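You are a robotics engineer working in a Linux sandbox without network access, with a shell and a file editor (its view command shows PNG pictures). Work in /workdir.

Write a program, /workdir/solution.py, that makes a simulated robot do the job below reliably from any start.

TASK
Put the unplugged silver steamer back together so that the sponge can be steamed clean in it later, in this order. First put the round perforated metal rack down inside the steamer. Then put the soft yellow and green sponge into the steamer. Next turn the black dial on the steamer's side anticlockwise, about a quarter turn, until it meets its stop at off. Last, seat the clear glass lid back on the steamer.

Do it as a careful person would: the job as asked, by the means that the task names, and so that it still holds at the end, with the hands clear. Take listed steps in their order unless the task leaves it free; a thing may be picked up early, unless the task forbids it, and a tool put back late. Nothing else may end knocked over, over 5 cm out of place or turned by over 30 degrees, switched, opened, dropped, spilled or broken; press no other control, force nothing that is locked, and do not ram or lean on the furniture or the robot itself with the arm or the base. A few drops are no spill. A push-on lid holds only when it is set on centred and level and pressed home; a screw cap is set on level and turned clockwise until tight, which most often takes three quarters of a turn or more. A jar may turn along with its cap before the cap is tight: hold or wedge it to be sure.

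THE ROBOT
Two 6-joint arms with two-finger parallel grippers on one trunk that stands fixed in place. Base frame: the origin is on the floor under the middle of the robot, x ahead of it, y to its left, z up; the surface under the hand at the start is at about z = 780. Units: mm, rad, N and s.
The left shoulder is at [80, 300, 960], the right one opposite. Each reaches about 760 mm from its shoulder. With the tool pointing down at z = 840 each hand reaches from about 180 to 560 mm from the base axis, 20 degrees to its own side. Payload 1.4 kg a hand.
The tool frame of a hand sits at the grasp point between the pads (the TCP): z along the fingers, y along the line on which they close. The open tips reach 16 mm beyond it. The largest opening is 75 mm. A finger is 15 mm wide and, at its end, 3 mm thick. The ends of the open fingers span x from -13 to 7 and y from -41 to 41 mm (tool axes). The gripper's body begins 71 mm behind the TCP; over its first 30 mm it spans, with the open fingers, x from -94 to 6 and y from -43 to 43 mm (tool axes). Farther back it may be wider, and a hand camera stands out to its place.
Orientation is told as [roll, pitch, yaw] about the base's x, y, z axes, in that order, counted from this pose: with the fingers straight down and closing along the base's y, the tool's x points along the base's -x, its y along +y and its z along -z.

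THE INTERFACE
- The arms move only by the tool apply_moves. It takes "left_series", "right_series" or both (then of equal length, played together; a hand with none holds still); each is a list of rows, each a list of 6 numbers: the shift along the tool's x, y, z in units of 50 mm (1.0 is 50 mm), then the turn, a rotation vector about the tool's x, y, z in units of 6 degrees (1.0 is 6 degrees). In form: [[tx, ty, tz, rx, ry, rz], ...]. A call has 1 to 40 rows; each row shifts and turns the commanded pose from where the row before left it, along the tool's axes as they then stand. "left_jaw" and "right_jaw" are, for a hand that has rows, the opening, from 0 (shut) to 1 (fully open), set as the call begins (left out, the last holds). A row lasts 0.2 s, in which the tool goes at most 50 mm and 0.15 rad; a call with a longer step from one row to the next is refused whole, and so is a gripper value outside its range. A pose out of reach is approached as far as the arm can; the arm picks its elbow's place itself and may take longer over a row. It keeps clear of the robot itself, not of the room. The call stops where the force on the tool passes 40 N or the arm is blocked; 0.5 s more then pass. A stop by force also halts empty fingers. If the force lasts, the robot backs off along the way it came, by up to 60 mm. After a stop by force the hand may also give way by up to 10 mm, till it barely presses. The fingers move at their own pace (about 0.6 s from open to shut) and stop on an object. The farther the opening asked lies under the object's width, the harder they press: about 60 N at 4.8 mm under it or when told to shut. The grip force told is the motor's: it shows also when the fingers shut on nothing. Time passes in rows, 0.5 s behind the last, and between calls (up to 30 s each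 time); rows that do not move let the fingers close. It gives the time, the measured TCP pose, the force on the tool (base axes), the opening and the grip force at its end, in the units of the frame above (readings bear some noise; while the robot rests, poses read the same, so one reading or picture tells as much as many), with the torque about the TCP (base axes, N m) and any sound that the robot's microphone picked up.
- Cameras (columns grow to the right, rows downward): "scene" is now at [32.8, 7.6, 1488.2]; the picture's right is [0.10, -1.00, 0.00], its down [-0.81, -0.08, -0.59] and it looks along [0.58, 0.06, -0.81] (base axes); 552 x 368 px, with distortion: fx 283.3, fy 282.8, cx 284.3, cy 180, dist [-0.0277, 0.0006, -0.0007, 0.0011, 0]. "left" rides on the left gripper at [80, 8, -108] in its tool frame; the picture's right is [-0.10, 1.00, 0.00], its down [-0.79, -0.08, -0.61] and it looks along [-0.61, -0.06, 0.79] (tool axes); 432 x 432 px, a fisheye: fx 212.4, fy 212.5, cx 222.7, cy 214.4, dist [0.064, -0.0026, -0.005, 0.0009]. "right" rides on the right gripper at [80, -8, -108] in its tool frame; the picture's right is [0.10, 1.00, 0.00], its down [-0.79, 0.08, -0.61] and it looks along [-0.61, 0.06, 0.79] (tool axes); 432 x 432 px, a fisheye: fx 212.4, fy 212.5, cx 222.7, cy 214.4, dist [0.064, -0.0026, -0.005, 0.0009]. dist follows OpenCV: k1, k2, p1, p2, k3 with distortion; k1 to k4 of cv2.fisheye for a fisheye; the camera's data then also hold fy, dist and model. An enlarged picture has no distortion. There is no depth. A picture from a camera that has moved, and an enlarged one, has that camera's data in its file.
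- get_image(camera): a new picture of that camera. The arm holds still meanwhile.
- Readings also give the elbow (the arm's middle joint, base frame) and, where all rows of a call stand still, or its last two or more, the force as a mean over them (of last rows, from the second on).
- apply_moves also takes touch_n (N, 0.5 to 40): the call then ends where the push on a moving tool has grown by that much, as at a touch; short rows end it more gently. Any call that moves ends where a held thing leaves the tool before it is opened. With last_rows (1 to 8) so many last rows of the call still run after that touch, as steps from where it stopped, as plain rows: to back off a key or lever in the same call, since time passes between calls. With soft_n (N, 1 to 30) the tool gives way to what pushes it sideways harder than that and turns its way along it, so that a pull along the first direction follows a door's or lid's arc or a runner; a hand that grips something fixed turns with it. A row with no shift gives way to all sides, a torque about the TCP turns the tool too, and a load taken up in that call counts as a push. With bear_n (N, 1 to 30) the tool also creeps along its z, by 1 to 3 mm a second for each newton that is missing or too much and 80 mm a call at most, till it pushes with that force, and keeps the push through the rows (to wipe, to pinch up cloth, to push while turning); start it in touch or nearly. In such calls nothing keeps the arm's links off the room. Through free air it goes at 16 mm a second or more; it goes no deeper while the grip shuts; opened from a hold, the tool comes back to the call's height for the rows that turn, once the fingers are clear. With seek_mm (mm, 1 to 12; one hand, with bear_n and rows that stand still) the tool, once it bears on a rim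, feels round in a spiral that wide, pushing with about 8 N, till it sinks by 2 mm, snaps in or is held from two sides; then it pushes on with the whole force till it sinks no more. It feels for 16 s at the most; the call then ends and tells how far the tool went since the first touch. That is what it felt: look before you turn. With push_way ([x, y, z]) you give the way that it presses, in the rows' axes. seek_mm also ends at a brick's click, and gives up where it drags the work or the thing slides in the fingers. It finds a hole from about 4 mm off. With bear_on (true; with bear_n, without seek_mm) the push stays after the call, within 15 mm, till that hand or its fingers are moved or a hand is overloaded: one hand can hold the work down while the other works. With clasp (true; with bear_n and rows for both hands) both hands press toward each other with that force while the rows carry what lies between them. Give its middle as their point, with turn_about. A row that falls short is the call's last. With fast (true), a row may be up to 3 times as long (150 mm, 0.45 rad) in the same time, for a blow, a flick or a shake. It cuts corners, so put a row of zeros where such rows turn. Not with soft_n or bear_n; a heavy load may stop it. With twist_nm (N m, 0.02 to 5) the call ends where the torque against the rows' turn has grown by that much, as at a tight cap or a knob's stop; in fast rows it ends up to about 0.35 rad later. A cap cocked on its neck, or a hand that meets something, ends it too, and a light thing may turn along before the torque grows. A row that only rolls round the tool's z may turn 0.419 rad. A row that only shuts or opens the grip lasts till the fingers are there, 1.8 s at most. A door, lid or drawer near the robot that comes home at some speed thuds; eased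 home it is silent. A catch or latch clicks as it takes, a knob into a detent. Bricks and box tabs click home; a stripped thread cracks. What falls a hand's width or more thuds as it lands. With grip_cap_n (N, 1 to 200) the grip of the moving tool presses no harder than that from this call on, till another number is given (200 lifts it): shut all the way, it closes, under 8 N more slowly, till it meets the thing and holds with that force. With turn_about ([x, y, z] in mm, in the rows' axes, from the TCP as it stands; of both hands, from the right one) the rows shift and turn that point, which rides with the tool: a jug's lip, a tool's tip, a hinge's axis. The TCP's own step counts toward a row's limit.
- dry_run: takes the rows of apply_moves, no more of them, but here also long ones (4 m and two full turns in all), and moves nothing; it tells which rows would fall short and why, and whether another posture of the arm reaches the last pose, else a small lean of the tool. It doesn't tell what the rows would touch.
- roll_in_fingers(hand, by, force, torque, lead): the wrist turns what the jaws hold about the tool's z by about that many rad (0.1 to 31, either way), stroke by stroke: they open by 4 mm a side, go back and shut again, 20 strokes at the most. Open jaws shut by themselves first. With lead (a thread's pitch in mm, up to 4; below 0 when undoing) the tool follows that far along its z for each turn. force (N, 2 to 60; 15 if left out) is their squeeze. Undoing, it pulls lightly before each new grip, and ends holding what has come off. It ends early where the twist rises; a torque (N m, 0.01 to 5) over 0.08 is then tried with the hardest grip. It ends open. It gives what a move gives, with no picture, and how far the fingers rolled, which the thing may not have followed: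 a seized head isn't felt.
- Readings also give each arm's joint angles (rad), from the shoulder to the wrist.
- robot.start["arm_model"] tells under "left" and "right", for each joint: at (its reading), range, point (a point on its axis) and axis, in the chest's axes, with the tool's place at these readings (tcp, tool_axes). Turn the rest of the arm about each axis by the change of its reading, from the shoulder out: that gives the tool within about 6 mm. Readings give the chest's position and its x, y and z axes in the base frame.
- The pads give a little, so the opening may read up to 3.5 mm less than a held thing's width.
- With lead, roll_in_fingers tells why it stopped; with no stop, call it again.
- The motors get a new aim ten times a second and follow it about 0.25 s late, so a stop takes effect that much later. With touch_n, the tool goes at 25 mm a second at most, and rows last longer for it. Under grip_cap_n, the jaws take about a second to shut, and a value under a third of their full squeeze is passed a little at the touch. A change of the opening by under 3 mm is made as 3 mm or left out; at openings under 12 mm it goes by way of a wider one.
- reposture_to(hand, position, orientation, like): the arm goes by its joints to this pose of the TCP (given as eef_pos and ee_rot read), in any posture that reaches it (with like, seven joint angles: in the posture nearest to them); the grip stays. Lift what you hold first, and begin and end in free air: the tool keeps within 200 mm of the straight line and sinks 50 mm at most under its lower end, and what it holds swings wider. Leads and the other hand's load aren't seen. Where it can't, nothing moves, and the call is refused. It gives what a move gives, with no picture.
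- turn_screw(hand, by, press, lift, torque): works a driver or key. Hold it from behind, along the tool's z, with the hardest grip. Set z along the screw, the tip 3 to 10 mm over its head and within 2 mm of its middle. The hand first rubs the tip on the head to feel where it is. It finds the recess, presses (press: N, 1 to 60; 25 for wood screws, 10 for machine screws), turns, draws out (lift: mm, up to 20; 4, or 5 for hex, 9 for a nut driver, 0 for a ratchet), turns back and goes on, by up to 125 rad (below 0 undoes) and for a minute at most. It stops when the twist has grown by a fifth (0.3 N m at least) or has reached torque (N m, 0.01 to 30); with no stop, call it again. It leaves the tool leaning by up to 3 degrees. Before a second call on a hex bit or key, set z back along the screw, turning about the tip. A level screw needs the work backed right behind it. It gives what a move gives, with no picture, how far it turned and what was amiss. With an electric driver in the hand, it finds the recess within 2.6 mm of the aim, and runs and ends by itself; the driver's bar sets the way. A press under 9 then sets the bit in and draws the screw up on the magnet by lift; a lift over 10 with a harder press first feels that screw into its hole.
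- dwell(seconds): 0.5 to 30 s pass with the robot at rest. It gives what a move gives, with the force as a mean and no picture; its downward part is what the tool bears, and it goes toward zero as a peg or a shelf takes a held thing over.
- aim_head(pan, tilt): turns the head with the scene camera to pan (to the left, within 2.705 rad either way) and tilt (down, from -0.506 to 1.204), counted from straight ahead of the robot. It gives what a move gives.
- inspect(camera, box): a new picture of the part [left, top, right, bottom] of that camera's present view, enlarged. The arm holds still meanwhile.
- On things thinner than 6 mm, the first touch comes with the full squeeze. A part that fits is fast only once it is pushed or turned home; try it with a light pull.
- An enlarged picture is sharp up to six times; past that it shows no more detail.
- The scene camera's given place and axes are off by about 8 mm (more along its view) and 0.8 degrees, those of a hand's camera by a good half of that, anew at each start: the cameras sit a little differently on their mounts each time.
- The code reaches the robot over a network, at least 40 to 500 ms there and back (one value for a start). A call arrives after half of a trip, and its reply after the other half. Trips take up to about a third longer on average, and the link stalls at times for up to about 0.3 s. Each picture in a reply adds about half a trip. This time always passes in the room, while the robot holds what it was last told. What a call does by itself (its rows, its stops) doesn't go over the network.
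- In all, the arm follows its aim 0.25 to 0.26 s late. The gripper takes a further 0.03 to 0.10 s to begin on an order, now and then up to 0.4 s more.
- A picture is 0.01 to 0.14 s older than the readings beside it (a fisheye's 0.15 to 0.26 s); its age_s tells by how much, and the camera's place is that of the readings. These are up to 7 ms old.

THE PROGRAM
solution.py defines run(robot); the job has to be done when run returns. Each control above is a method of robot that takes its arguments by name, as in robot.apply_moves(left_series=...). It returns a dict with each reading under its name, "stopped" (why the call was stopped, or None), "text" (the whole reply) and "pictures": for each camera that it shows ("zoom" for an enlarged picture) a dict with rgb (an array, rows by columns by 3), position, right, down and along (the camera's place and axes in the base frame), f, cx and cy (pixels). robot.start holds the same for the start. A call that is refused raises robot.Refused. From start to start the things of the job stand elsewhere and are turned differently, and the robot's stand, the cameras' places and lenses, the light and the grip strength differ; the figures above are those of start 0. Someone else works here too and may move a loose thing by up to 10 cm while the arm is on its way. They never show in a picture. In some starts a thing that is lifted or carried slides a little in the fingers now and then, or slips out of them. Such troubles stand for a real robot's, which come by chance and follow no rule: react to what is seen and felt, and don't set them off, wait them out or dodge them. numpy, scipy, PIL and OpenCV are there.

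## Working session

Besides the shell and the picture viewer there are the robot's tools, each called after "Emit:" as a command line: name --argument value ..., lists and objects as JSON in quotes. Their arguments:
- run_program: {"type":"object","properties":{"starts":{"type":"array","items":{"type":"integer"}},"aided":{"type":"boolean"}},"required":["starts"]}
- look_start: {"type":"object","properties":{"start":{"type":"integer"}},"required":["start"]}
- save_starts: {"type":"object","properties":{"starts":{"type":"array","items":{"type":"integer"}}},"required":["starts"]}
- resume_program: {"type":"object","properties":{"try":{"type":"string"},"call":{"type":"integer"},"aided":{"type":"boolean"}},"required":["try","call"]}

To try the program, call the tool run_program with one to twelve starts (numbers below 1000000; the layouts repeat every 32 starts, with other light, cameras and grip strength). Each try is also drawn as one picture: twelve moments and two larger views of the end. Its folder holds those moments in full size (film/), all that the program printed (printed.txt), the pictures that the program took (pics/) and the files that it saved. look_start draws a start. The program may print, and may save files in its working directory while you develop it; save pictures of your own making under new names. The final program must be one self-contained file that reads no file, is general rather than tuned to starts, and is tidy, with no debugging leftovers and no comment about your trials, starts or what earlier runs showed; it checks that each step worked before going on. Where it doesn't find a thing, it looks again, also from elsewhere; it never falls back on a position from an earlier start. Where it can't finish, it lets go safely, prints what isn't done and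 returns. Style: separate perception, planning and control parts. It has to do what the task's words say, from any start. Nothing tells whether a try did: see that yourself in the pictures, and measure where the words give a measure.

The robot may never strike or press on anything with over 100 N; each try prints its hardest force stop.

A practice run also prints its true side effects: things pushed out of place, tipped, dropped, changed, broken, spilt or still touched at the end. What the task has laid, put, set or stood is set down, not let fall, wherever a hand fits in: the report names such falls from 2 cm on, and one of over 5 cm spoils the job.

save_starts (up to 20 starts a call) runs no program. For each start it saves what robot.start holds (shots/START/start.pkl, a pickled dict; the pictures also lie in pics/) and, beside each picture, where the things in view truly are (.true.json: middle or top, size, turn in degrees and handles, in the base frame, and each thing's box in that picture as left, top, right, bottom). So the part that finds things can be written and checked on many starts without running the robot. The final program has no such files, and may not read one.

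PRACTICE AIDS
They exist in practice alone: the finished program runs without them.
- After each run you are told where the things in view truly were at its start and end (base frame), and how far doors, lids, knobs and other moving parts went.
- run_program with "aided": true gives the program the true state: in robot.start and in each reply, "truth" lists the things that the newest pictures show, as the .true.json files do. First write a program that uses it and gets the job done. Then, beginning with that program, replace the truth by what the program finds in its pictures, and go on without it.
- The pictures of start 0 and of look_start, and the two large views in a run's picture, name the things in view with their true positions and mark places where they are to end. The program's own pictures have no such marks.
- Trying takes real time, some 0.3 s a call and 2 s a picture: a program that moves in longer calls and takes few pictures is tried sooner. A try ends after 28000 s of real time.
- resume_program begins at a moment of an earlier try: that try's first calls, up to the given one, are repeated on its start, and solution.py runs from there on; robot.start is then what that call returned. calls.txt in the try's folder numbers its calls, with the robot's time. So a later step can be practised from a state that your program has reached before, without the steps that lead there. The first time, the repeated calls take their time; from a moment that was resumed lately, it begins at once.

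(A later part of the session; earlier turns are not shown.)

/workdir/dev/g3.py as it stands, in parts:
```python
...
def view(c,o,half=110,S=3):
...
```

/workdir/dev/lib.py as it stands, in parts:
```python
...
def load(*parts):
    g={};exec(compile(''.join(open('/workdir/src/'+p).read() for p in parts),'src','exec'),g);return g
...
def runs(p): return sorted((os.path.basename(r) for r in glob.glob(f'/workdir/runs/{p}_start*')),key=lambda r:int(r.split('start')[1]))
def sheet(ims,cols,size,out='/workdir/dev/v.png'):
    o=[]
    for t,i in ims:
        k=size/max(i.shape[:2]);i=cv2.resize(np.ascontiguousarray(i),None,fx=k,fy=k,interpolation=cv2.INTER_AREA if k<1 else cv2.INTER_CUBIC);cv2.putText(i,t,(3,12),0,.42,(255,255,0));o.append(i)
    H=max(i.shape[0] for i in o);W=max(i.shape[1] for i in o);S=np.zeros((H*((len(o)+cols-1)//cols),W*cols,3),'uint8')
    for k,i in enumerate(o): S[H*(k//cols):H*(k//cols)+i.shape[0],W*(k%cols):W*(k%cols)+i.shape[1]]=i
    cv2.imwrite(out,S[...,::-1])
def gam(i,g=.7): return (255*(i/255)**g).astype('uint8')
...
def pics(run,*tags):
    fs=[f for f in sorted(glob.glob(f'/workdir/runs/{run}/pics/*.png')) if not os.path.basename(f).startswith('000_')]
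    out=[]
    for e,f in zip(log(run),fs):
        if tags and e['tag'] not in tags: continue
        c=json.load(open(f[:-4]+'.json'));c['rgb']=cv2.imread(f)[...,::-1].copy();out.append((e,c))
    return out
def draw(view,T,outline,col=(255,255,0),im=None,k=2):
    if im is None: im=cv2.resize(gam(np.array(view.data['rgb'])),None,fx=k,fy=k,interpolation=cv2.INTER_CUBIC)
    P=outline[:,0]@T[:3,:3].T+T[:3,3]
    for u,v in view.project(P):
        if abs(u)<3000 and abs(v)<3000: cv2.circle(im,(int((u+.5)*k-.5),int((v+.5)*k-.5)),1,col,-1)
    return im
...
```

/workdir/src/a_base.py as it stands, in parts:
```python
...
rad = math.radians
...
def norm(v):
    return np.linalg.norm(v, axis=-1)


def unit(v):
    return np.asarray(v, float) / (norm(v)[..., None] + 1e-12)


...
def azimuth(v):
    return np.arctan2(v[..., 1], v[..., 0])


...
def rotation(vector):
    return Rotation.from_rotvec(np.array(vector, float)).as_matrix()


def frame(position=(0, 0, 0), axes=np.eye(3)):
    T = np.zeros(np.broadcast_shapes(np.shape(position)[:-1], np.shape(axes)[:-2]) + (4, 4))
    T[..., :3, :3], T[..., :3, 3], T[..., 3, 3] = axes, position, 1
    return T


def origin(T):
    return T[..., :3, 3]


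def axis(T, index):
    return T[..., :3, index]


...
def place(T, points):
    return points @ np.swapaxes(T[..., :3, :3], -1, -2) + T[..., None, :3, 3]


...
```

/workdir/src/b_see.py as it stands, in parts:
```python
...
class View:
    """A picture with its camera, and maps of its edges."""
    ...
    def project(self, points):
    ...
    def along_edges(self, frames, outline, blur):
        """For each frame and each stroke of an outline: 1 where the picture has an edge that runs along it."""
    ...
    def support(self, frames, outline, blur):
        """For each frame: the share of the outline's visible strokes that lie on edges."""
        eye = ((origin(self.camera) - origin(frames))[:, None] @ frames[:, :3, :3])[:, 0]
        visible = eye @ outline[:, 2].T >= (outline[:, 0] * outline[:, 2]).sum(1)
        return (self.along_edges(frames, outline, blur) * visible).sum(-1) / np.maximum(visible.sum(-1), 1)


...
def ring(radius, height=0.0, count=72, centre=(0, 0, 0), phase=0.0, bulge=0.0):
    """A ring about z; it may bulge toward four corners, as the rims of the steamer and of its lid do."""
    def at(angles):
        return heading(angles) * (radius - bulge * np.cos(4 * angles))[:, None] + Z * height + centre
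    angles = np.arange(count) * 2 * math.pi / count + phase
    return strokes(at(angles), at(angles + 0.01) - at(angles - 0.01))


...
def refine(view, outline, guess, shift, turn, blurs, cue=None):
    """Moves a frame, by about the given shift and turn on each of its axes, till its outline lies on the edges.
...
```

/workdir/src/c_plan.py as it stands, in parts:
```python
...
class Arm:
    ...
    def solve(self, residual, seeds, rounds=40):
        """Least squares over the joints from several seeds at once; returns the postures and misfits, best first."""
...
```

View /workdir/dev/v.png

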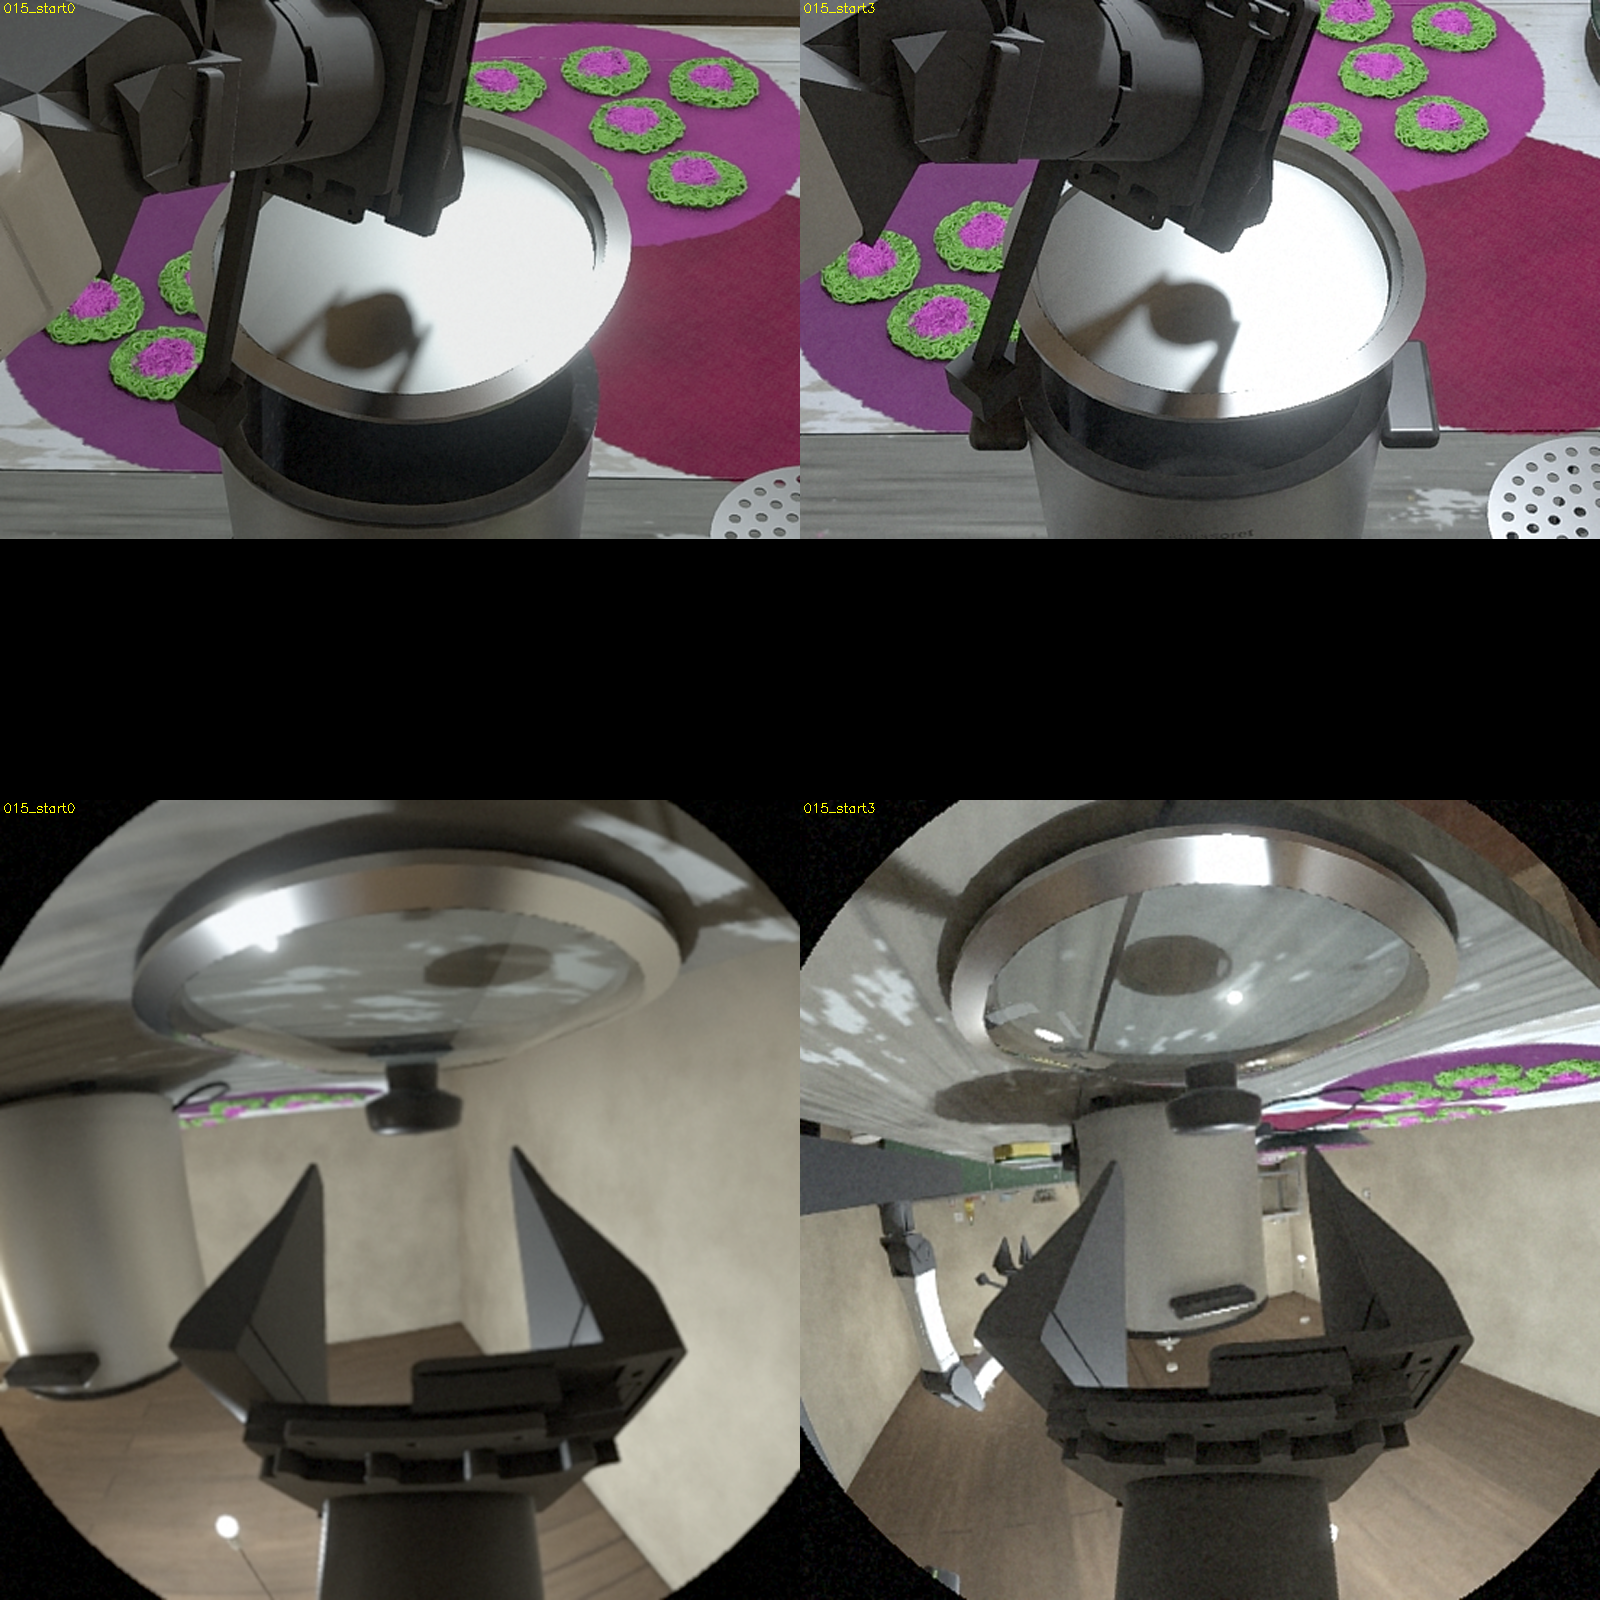

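```bash
cd /workdir/dev; cat > t10.py <<'E'
from lib import *
import time
globals().update(load('a_base.py','b_see.py','b_things.py'))
o=[]
RIM=np.vstack([ring(106.6, 13, 120, bulge=1.5), ring(94.2, 16.7, 120, bulge=1.5)])
for r in runs('015'):
    for e,c in pics(r):
        if 'weigh' in e['tag'] and e['control']=='inspect':
            v=View(c);v.camera=e['camera'];guess=e['fits'][0][1];t=e['truth']['lid']
            print(r,t['centre'],t['handles'],t['tilt'],t['yaw'],'steamer',origin(e['things']['steamer']),e['truth']['steamer']['centre'])
            print('guess',origin(guess),axis(guess,2)*57, np.degrees(azimuth(axis(guess,0))))
            t0=time.time()
            rnd=np.random.default_rng(0)
            x=rnd.uniform(-1,1,(6000,6))*[25,25,25,.2,.2,.2]
            F=guess@frame(x[:,:3],rotation(x[:,3:]))
            sc=v.support(F,RIM[::2],5.0)
            fits=[refine(v,RIM,F[i],4,[.04,.04,.1],(4.,2.5,1.3)) for i in np.argsort(-sc)[:10]]
            fits.sort(key=lambda f:-f[1])
            print(time.time()-t0)
            for T,q in fits: print('  %.2f'%q,origin(T)+31.5*axis(T,2),axis(T,2)*57,'%.0f'%np.degrees(azimuth(axis(T,0))))
            T=fits[0][0]
            im=draw(v,T,RIM[::2]);
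            for rr in (86,): draw(v,T,ring(rr,0,60,bulge=1.5),(255,0,0),im)
            o.append((r,im))
sheet(o,1,1000)
E
python t10.py
```

```text
015_start0 [600.0, 16.0, 1131.0] [[597.0, 17.0, 1154.0]] 9 -31.0 steamer [ 609.5   17.2 1020. ] [612.0, 18.0, 900.0]
guess [ 610.1   18.4 1090. ] [-2.3  1.2 56.9] -29.07105260118224
0.7216129302978516
  0.52 [ 601.6   16.  1127.8] [-8.2  3.  56.3] -32
  0.40 [ 618.6   13.  1111.4] [-6.9  7.3 56.1] -19
  0.40 [ 622.9   12.8 1108.7] [-7.6  7.  56. ] -23
  0.39 [ 613.1   17.6 1114. ] [-4.6 -0.4 56.8] -41
  0.39 [ 612.3   17.5 1114.6] [-4.5 -0.5 56.8] -41
  0.39 [ 614.4   17.8 1113.1] [-4.8 -0.3 56.8] -38
  0.38 [ 614.4   17.9 1112.9] [-4.8 -0.1 56.8] -35
  0.37 [ 607.8   18.1 1117.6] [-4.1 -0.1 56.9] -35
  0.35 [ 603.3   18.4 1120.7] [-3.5 -0.1 56.9] -35
  0.31 [ 627.4   15.7 1100.1] [-3.6  2.9 56.8] -26
015_start3 [493.0, -6.0, 1116.0] [[492.0, -7.0, 1140.0]] 3 -72.0 steamer [ 496.4    2.7 1020. ] [503.0, 0.0, 900.0]
guess [ 495.7    2.6 1074.9] [ 0.7 -0.4 57. ] 15.276436392555485
0.6741290092468262
  0.40 [ 496.6   -5.2 1100.8] [-0.6  2.3 56.9] 9
  0.40 [ 498.2   -5.2 1099.5] [-1.2  2.5 56.9] 10
  0.34 [ 502.2   -1.8 1092.9] [ 0.7 -2.9 56.9] 15
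  0.34 [ 502.3   -1.8 1092.9] [ 0.6 -2.9 56.9] 15
  0.33 [ 501.9   -1.7 1093.1] [ 0.7 -2.6 56.9] 18
  0.32 [ 499.8   -1.9 1095.1] [ 1.  -2.8 56.9] 18
  0.32 [ 499.3   -1.9 1095.6] [ 1.1 -2.7 56.9] 18
  0.32 [ 498.5   -2.1 1096.2] [ 1.3 -2.7 56.9] 18
  0.32 [ 511.4   -3.1 1083.1] [ 0.2 -1.4 57. ] 9
  0.31 [ 508.    -2.5 1086. ] [ 0.6 -1.5 57. ] 12
```

View /workdir/dev/v.png

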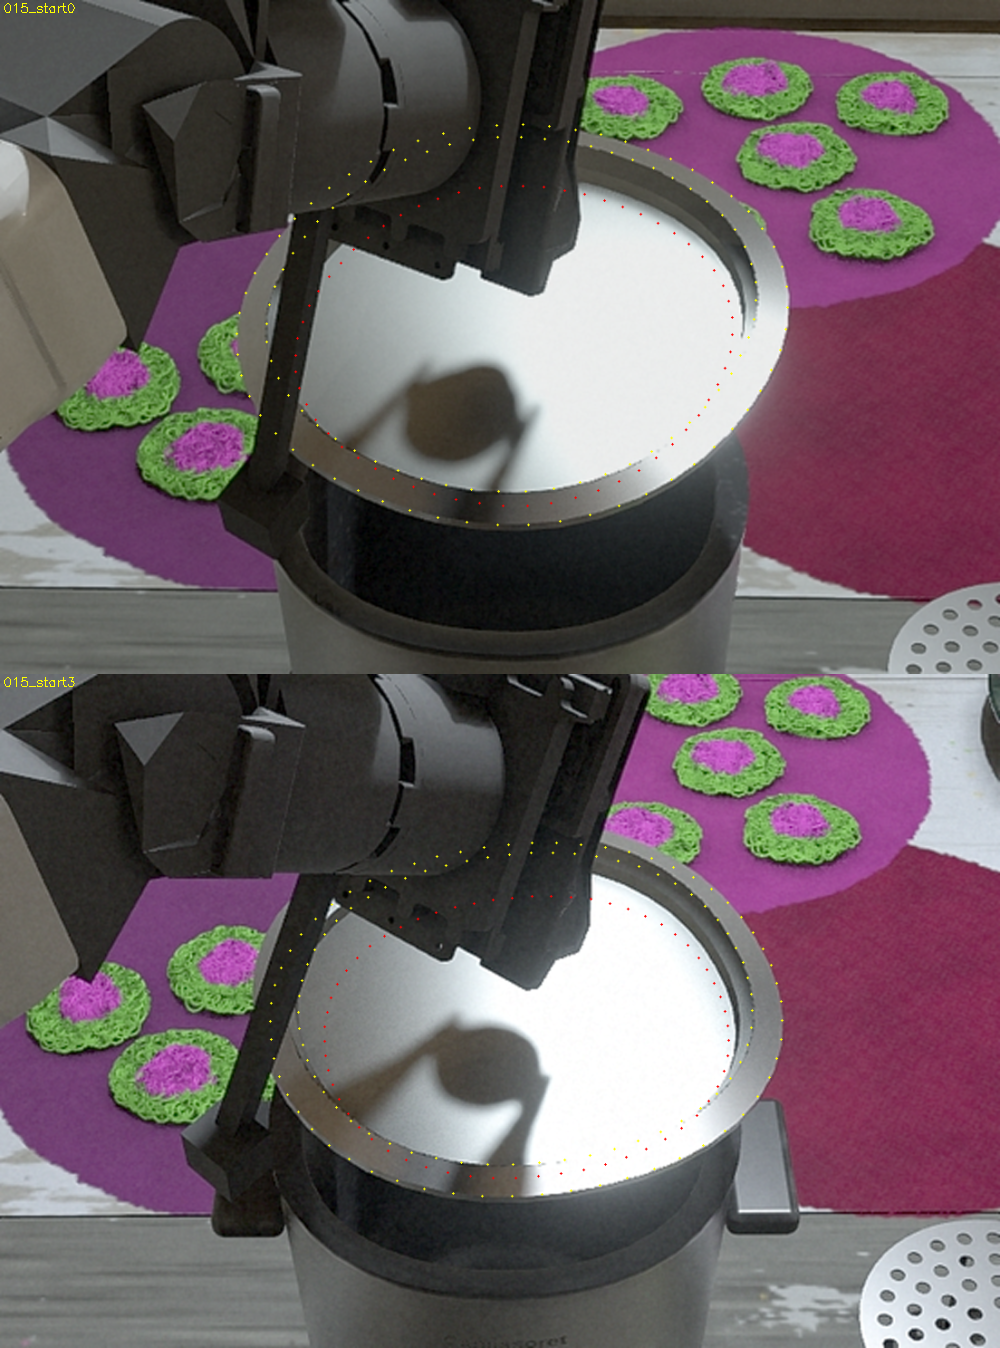

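```bash
cd /workdir/dev; cat > t10.py <<'E'
from lib import *
import time
globals().update(load('a_base.py','b_see.py','b_things.py'))
o=[]
RIM=np.vstack([ring(106.6, 13, 120, bulge=1.5), ring(94.2, 16.7, 120, bulge=1.5)])
for r in runs('015'):
    for e,c in pics(r):
        if 'weigh' in e['tag'] and e['control']=='inspect':
            v=View(c);v.camera=e['camera'];guess=e['fits'][0][1];t=e['truth']['lid']
            err=(origin(e['things']['steamer'])-e['truth']['steamer']['centre'])*[1,1,0]
            g=frame(np.array(t['centre'])+err-31.5*Z,rotation(Z*rad(t['yaw'])))
            rnd=np.random.default_rng(0)
            x=rnd.uniform(-1,1,(6000,6))*[5,5,5,.16,.16,.02]
            F=g@frame(x[:,:3],rotation(x[:,3:]))
            sc=v.support(F,RIM[::2],3.0)
            fits=[refine(v,RIM,F[i],2,[.02,.02,.03],(2.5,1.3)) for i in np.argsort(-sc)[:10]]
            fits.sort(key=lambda f:-f[1])
            print(r,t['centre'],err,t['tilt'])
            for T,q in fits[:3]: print('  %.2f'%q,origin(T)+31.5*axis(T,2),axis(T,2)*57,'%.0f'%np.degrees(azimuth(axis(T,0))))
            T=fits[0][0]
            rs=np.arange(80,112,.5);zs=np.arange(-6,22,.5)
            M=np.array([[np.mean(v.along_edges(T[None],ring(a,z,120,bulge=1.5),1.0)) for a in rs] for z in zs[::-1]])
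            im=cv2.resize(np.clip(M*450,0,255).astype('uint8'),None,fx=8,fy=8,interpolation=0);o.append((r,np.dstack([im]*3)))
            k=4;im=cv2.resize(gam(c['rgb']),None,fx=k,fy=k,interpolation=cv2.INTER_CUBIC)
            draw(v,T,RIM[::2],im=im,k=k);draw(v,T,ring(89,0,60,bulge=1.5),(255,0,0),im,k)
            o.append((r,im[250:1250,900:1800]))
sheet(o,2,700)
E
python t10.py
```

```text
015_start0 [600.0, 16.0, 1131.0] [-2.5 -0.8  0. ] 9
  0.53 [ 599.3   16.  1129.3] [-7.8  3.1 56.4] -32
  0.53 [ 599.1   16.  1129.4] [-7.9  3.  56.4] -32
  0.53 [ 599.3   15.9 1129.3] [-7.9  3.  56.4] -32
015_start3 [493.0, -6.0, 1116.0] [-6.6  2.7  0. ] 3
  0.46 [ 486.6   -3.1 1114.7] [-2.6 -1.1 56.9] -72
  0.46 [ 487.1   -3.1 1114.2] [-2.7 -1.1 56.9] -72
  0.46 [ 486.5   -3.1 1114.8] [-2.7 -1.2 56.9] -72
```

View /workdir/dev/v.png

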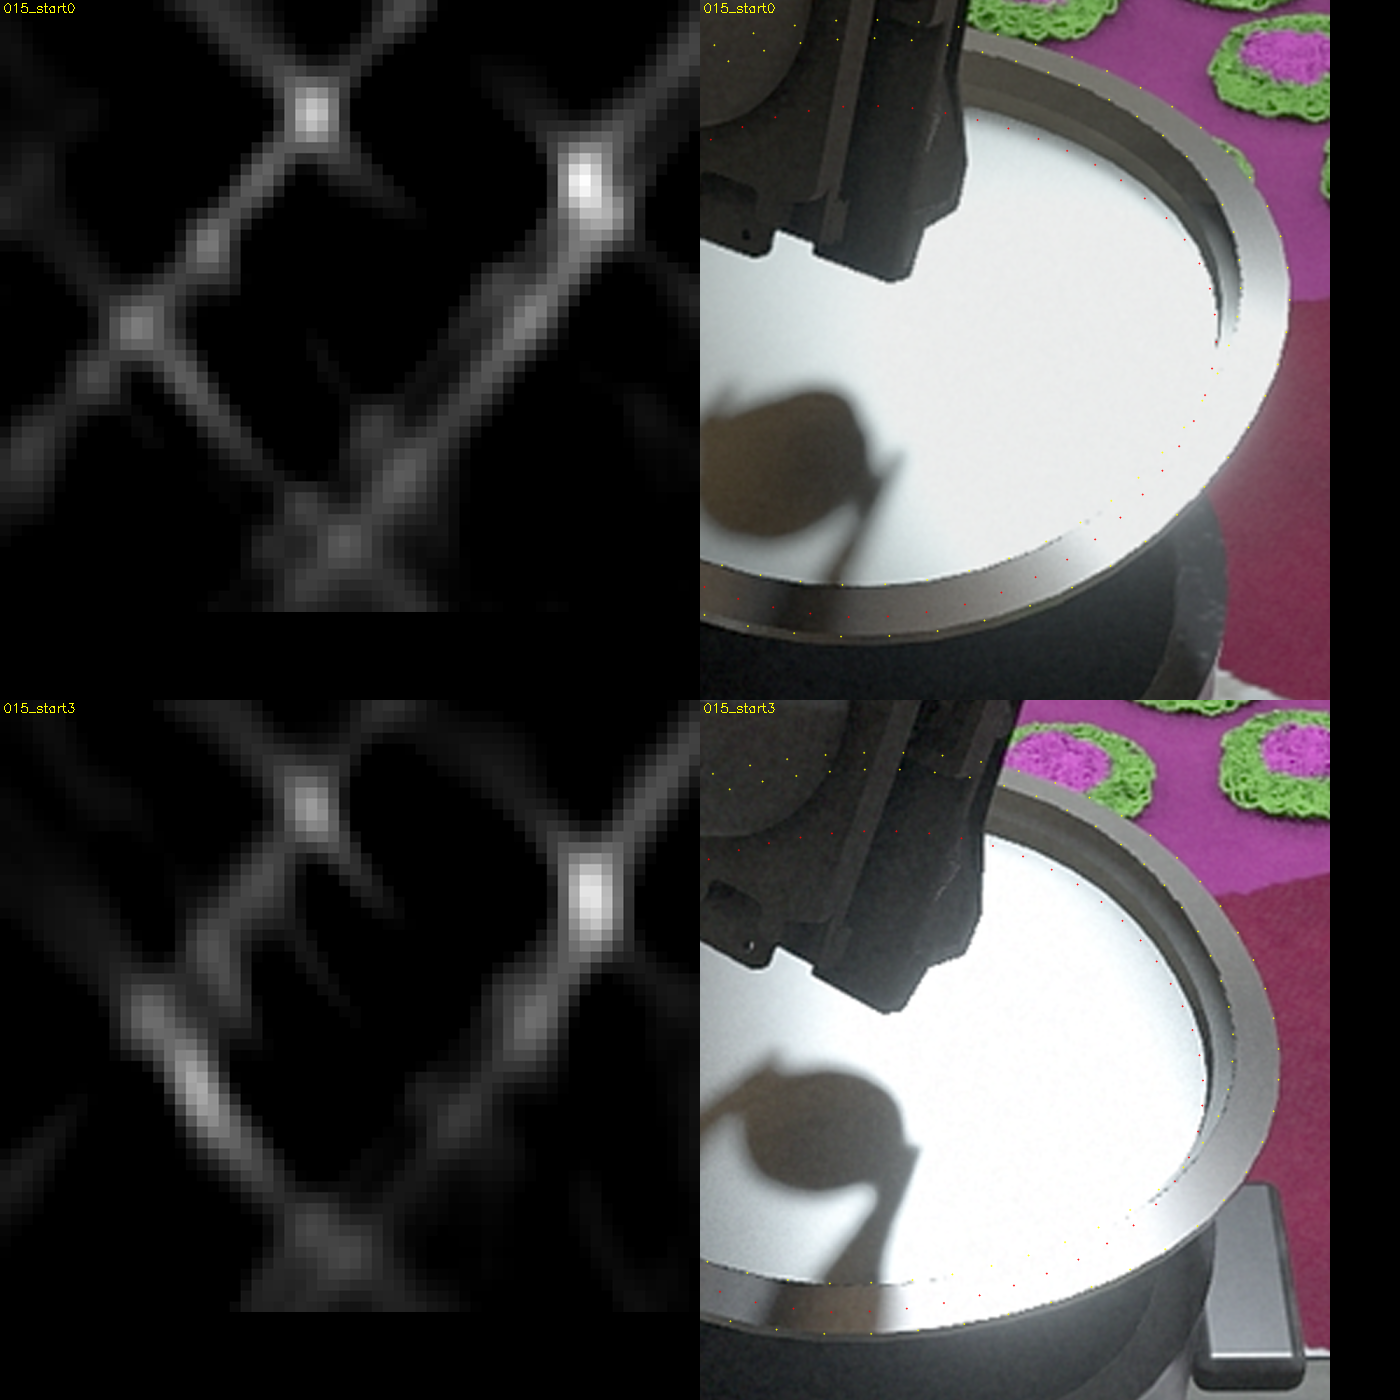

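```bash
cd /workdir/dev; cat > t11.py <<'E'
from lib import *
import time
globals().update(load('a_base.py','b_see.py','b_things.py'))
def facing(outline,sign):
    o=outline.copy();o[:,2]=sign*unit(o[:,0]*[1,1,0]);return o
RIM=np.vstack([ring(106.6, 13, 72, bulge=1.5), ring(94.2, 16.7, 72, bulge=1.5,phase=.04),facing(ring(87,6.5,48,bulge=1.5),-1)])
def descend(view,outline,guess,spread,blurs,count=400,seed=0):
    spread=np.array(spread,float)
    def frames(x): return guess@frame(x[...,:3]*spread[:3],rotation(x[...,3:]*spread[3:]))
    ends=view.project(place(guess,outline[:,:2].reshape(-1,3))).reshape(-1,2,2).astype(float)
    normal=unit((ends[:,1]-ends[:,0])[:,::-1]*[1,-1])
    J=((view.project(place(frames(0.1*np.eye(6)),outline[:,0]))-ends[:,0])*normal).sum(-1).T/0.1
    eye=(origin(view.camera)-origin(guess))@guess[:3,:3]
    vis=eye@outline[:,2].T>=(outline[:,0]*outline[:,2]).sum(1)
    doubled=np.c_[normal[:,0]**2-normal[:,1]**2,2*normal[:,0]*normal[:,1]]*vis[:,None]
    x=np.random.default_rng(seed).uniform(-1,1,(count,6))
    for blur in blurs:
        field=cv2.GaussianBlur(view.edges,(0,0),blur)*(2.5*blur)
        for _ in range(4):
            pixels=view.project(place(frames(x),outline[:,0]))
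            a,b=(np.maximum((cv2.remap(field,(pixels+s*blur*normal).astype(np.float32),None,cv2.INTER_LINEAR)*doubled).sum(-1),0) for s in(-0.5,0.5))
            w=(a+b)/2
            H=(J.T*w[:,None])@J+ 3*np.eye(6)
            x+=np.linalg.solve(H,((b-a)*blur@J-0*x)[...,None])[...,0]*1.0
            x=np.clip(x,-1.5,1.5)
        sc=view.support(frames(x),outline,blur)
        x=x[np.argsort(-sc)[:max(len(x)//2,10)]]
    return frames(x[0]),np.max(sc)
def de(view,outline,guess,spread,blurs,count=200,seed=0):
    spread=np.array(spread,float);r=np.random.default_rng(seed)
    def frames(x): return guess@frame(x[...,:3]*spread[:3],rotation(x[...,3:]*spread[3:]))
    x=r.uniform(-1,1,(count,6))
    for blur in blurs:
        v=view.support(frames(x),outline,blur)
        for _ in range(25):
            t=np.clip(x+r.uniform(0.02,.8,(count,1))*(r.permutation(x)-r.permutation(x)),-1.5,1.5)
            u=view.support(frames(t),outline,blur);k=u>v;x[k],v[k]=t[k],u[k]
    return frames(x[np.argmax(v)]),v.max()
for r in runs('015'):
    for e,c in pics(r):
        if 'weigh' in e['tag'] and e['control']=='inspect':
            v=View(c);v.camera=e['camera'];guess=e['fits'][0][1];t=e['truth']['lid']
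            err=(origin(e['things']['steamer'])-e['truth']['steamer']['centre'])*[1,1,0];print(r,np.array(t['centre'])+err)
            for name,f in dict(gn=lambda s:descend(v,RIM,guess,[20,20,20,.17,.17,.1],(5,3.5,2.5,1.8,1.3),400,s),gn3=lambda s:descend(v,RIM,guess,[20,20,20,.17,.17,.1],(3.5,2.5,1.8,1.3),400,s),de=lambda s:de(v,RIM,guess,[20,20,20,.17,.17,.1],(4,3,2,1.3),200,s)).items():
                t0=time.time();out=[]
                for s in range(8):
                    T,q=f(s);T,q=refine(v,RIM,T,1,[.01,.01,.05],(1.3,));out.append('%.2f/%.0f'%(q,norm(origin(T)+31.5*axis(T,2)-t['centre']-err)))
                print(name,'%.2fs'%((time.time()-t0)/8),*out)
E
python t11.py
```

```text
015_start0 [ 597.5   15.2 1131. ]
gn 0.09s 0.50/3 0.49/4 0.50/3 0.49/4 0.49/4 0.49/4 0.49/3 0.49/3
gn3 0.08s 0.49/4 0.49/4 0.49/4 0.49/3 0.50/3 0.50/4 0.50/3 0.50/3
de 0.26s 0.49/2 0.49/1 0.47/2 0.49/1 0.39/15 0.47/7 0.49/5 0.49/4
015_start3 [ 486.4   -3.3 1116. ]
gn 0.09s 0.46/1 0.46/1 0.46/1 0.46/1 0.46/1 0.46/1 0.46/1 0.46/1
gn3 0.08s 0.46/1 0.46/1 0.46/1 0.46/1 0.46/1 0.46/1 0.46/1 0.46/1
de 0.26s 0.46/3 0.45/2 0.45/2 0.46/1 0.42/6 0.46/1 0.45/4 0.46/1
```

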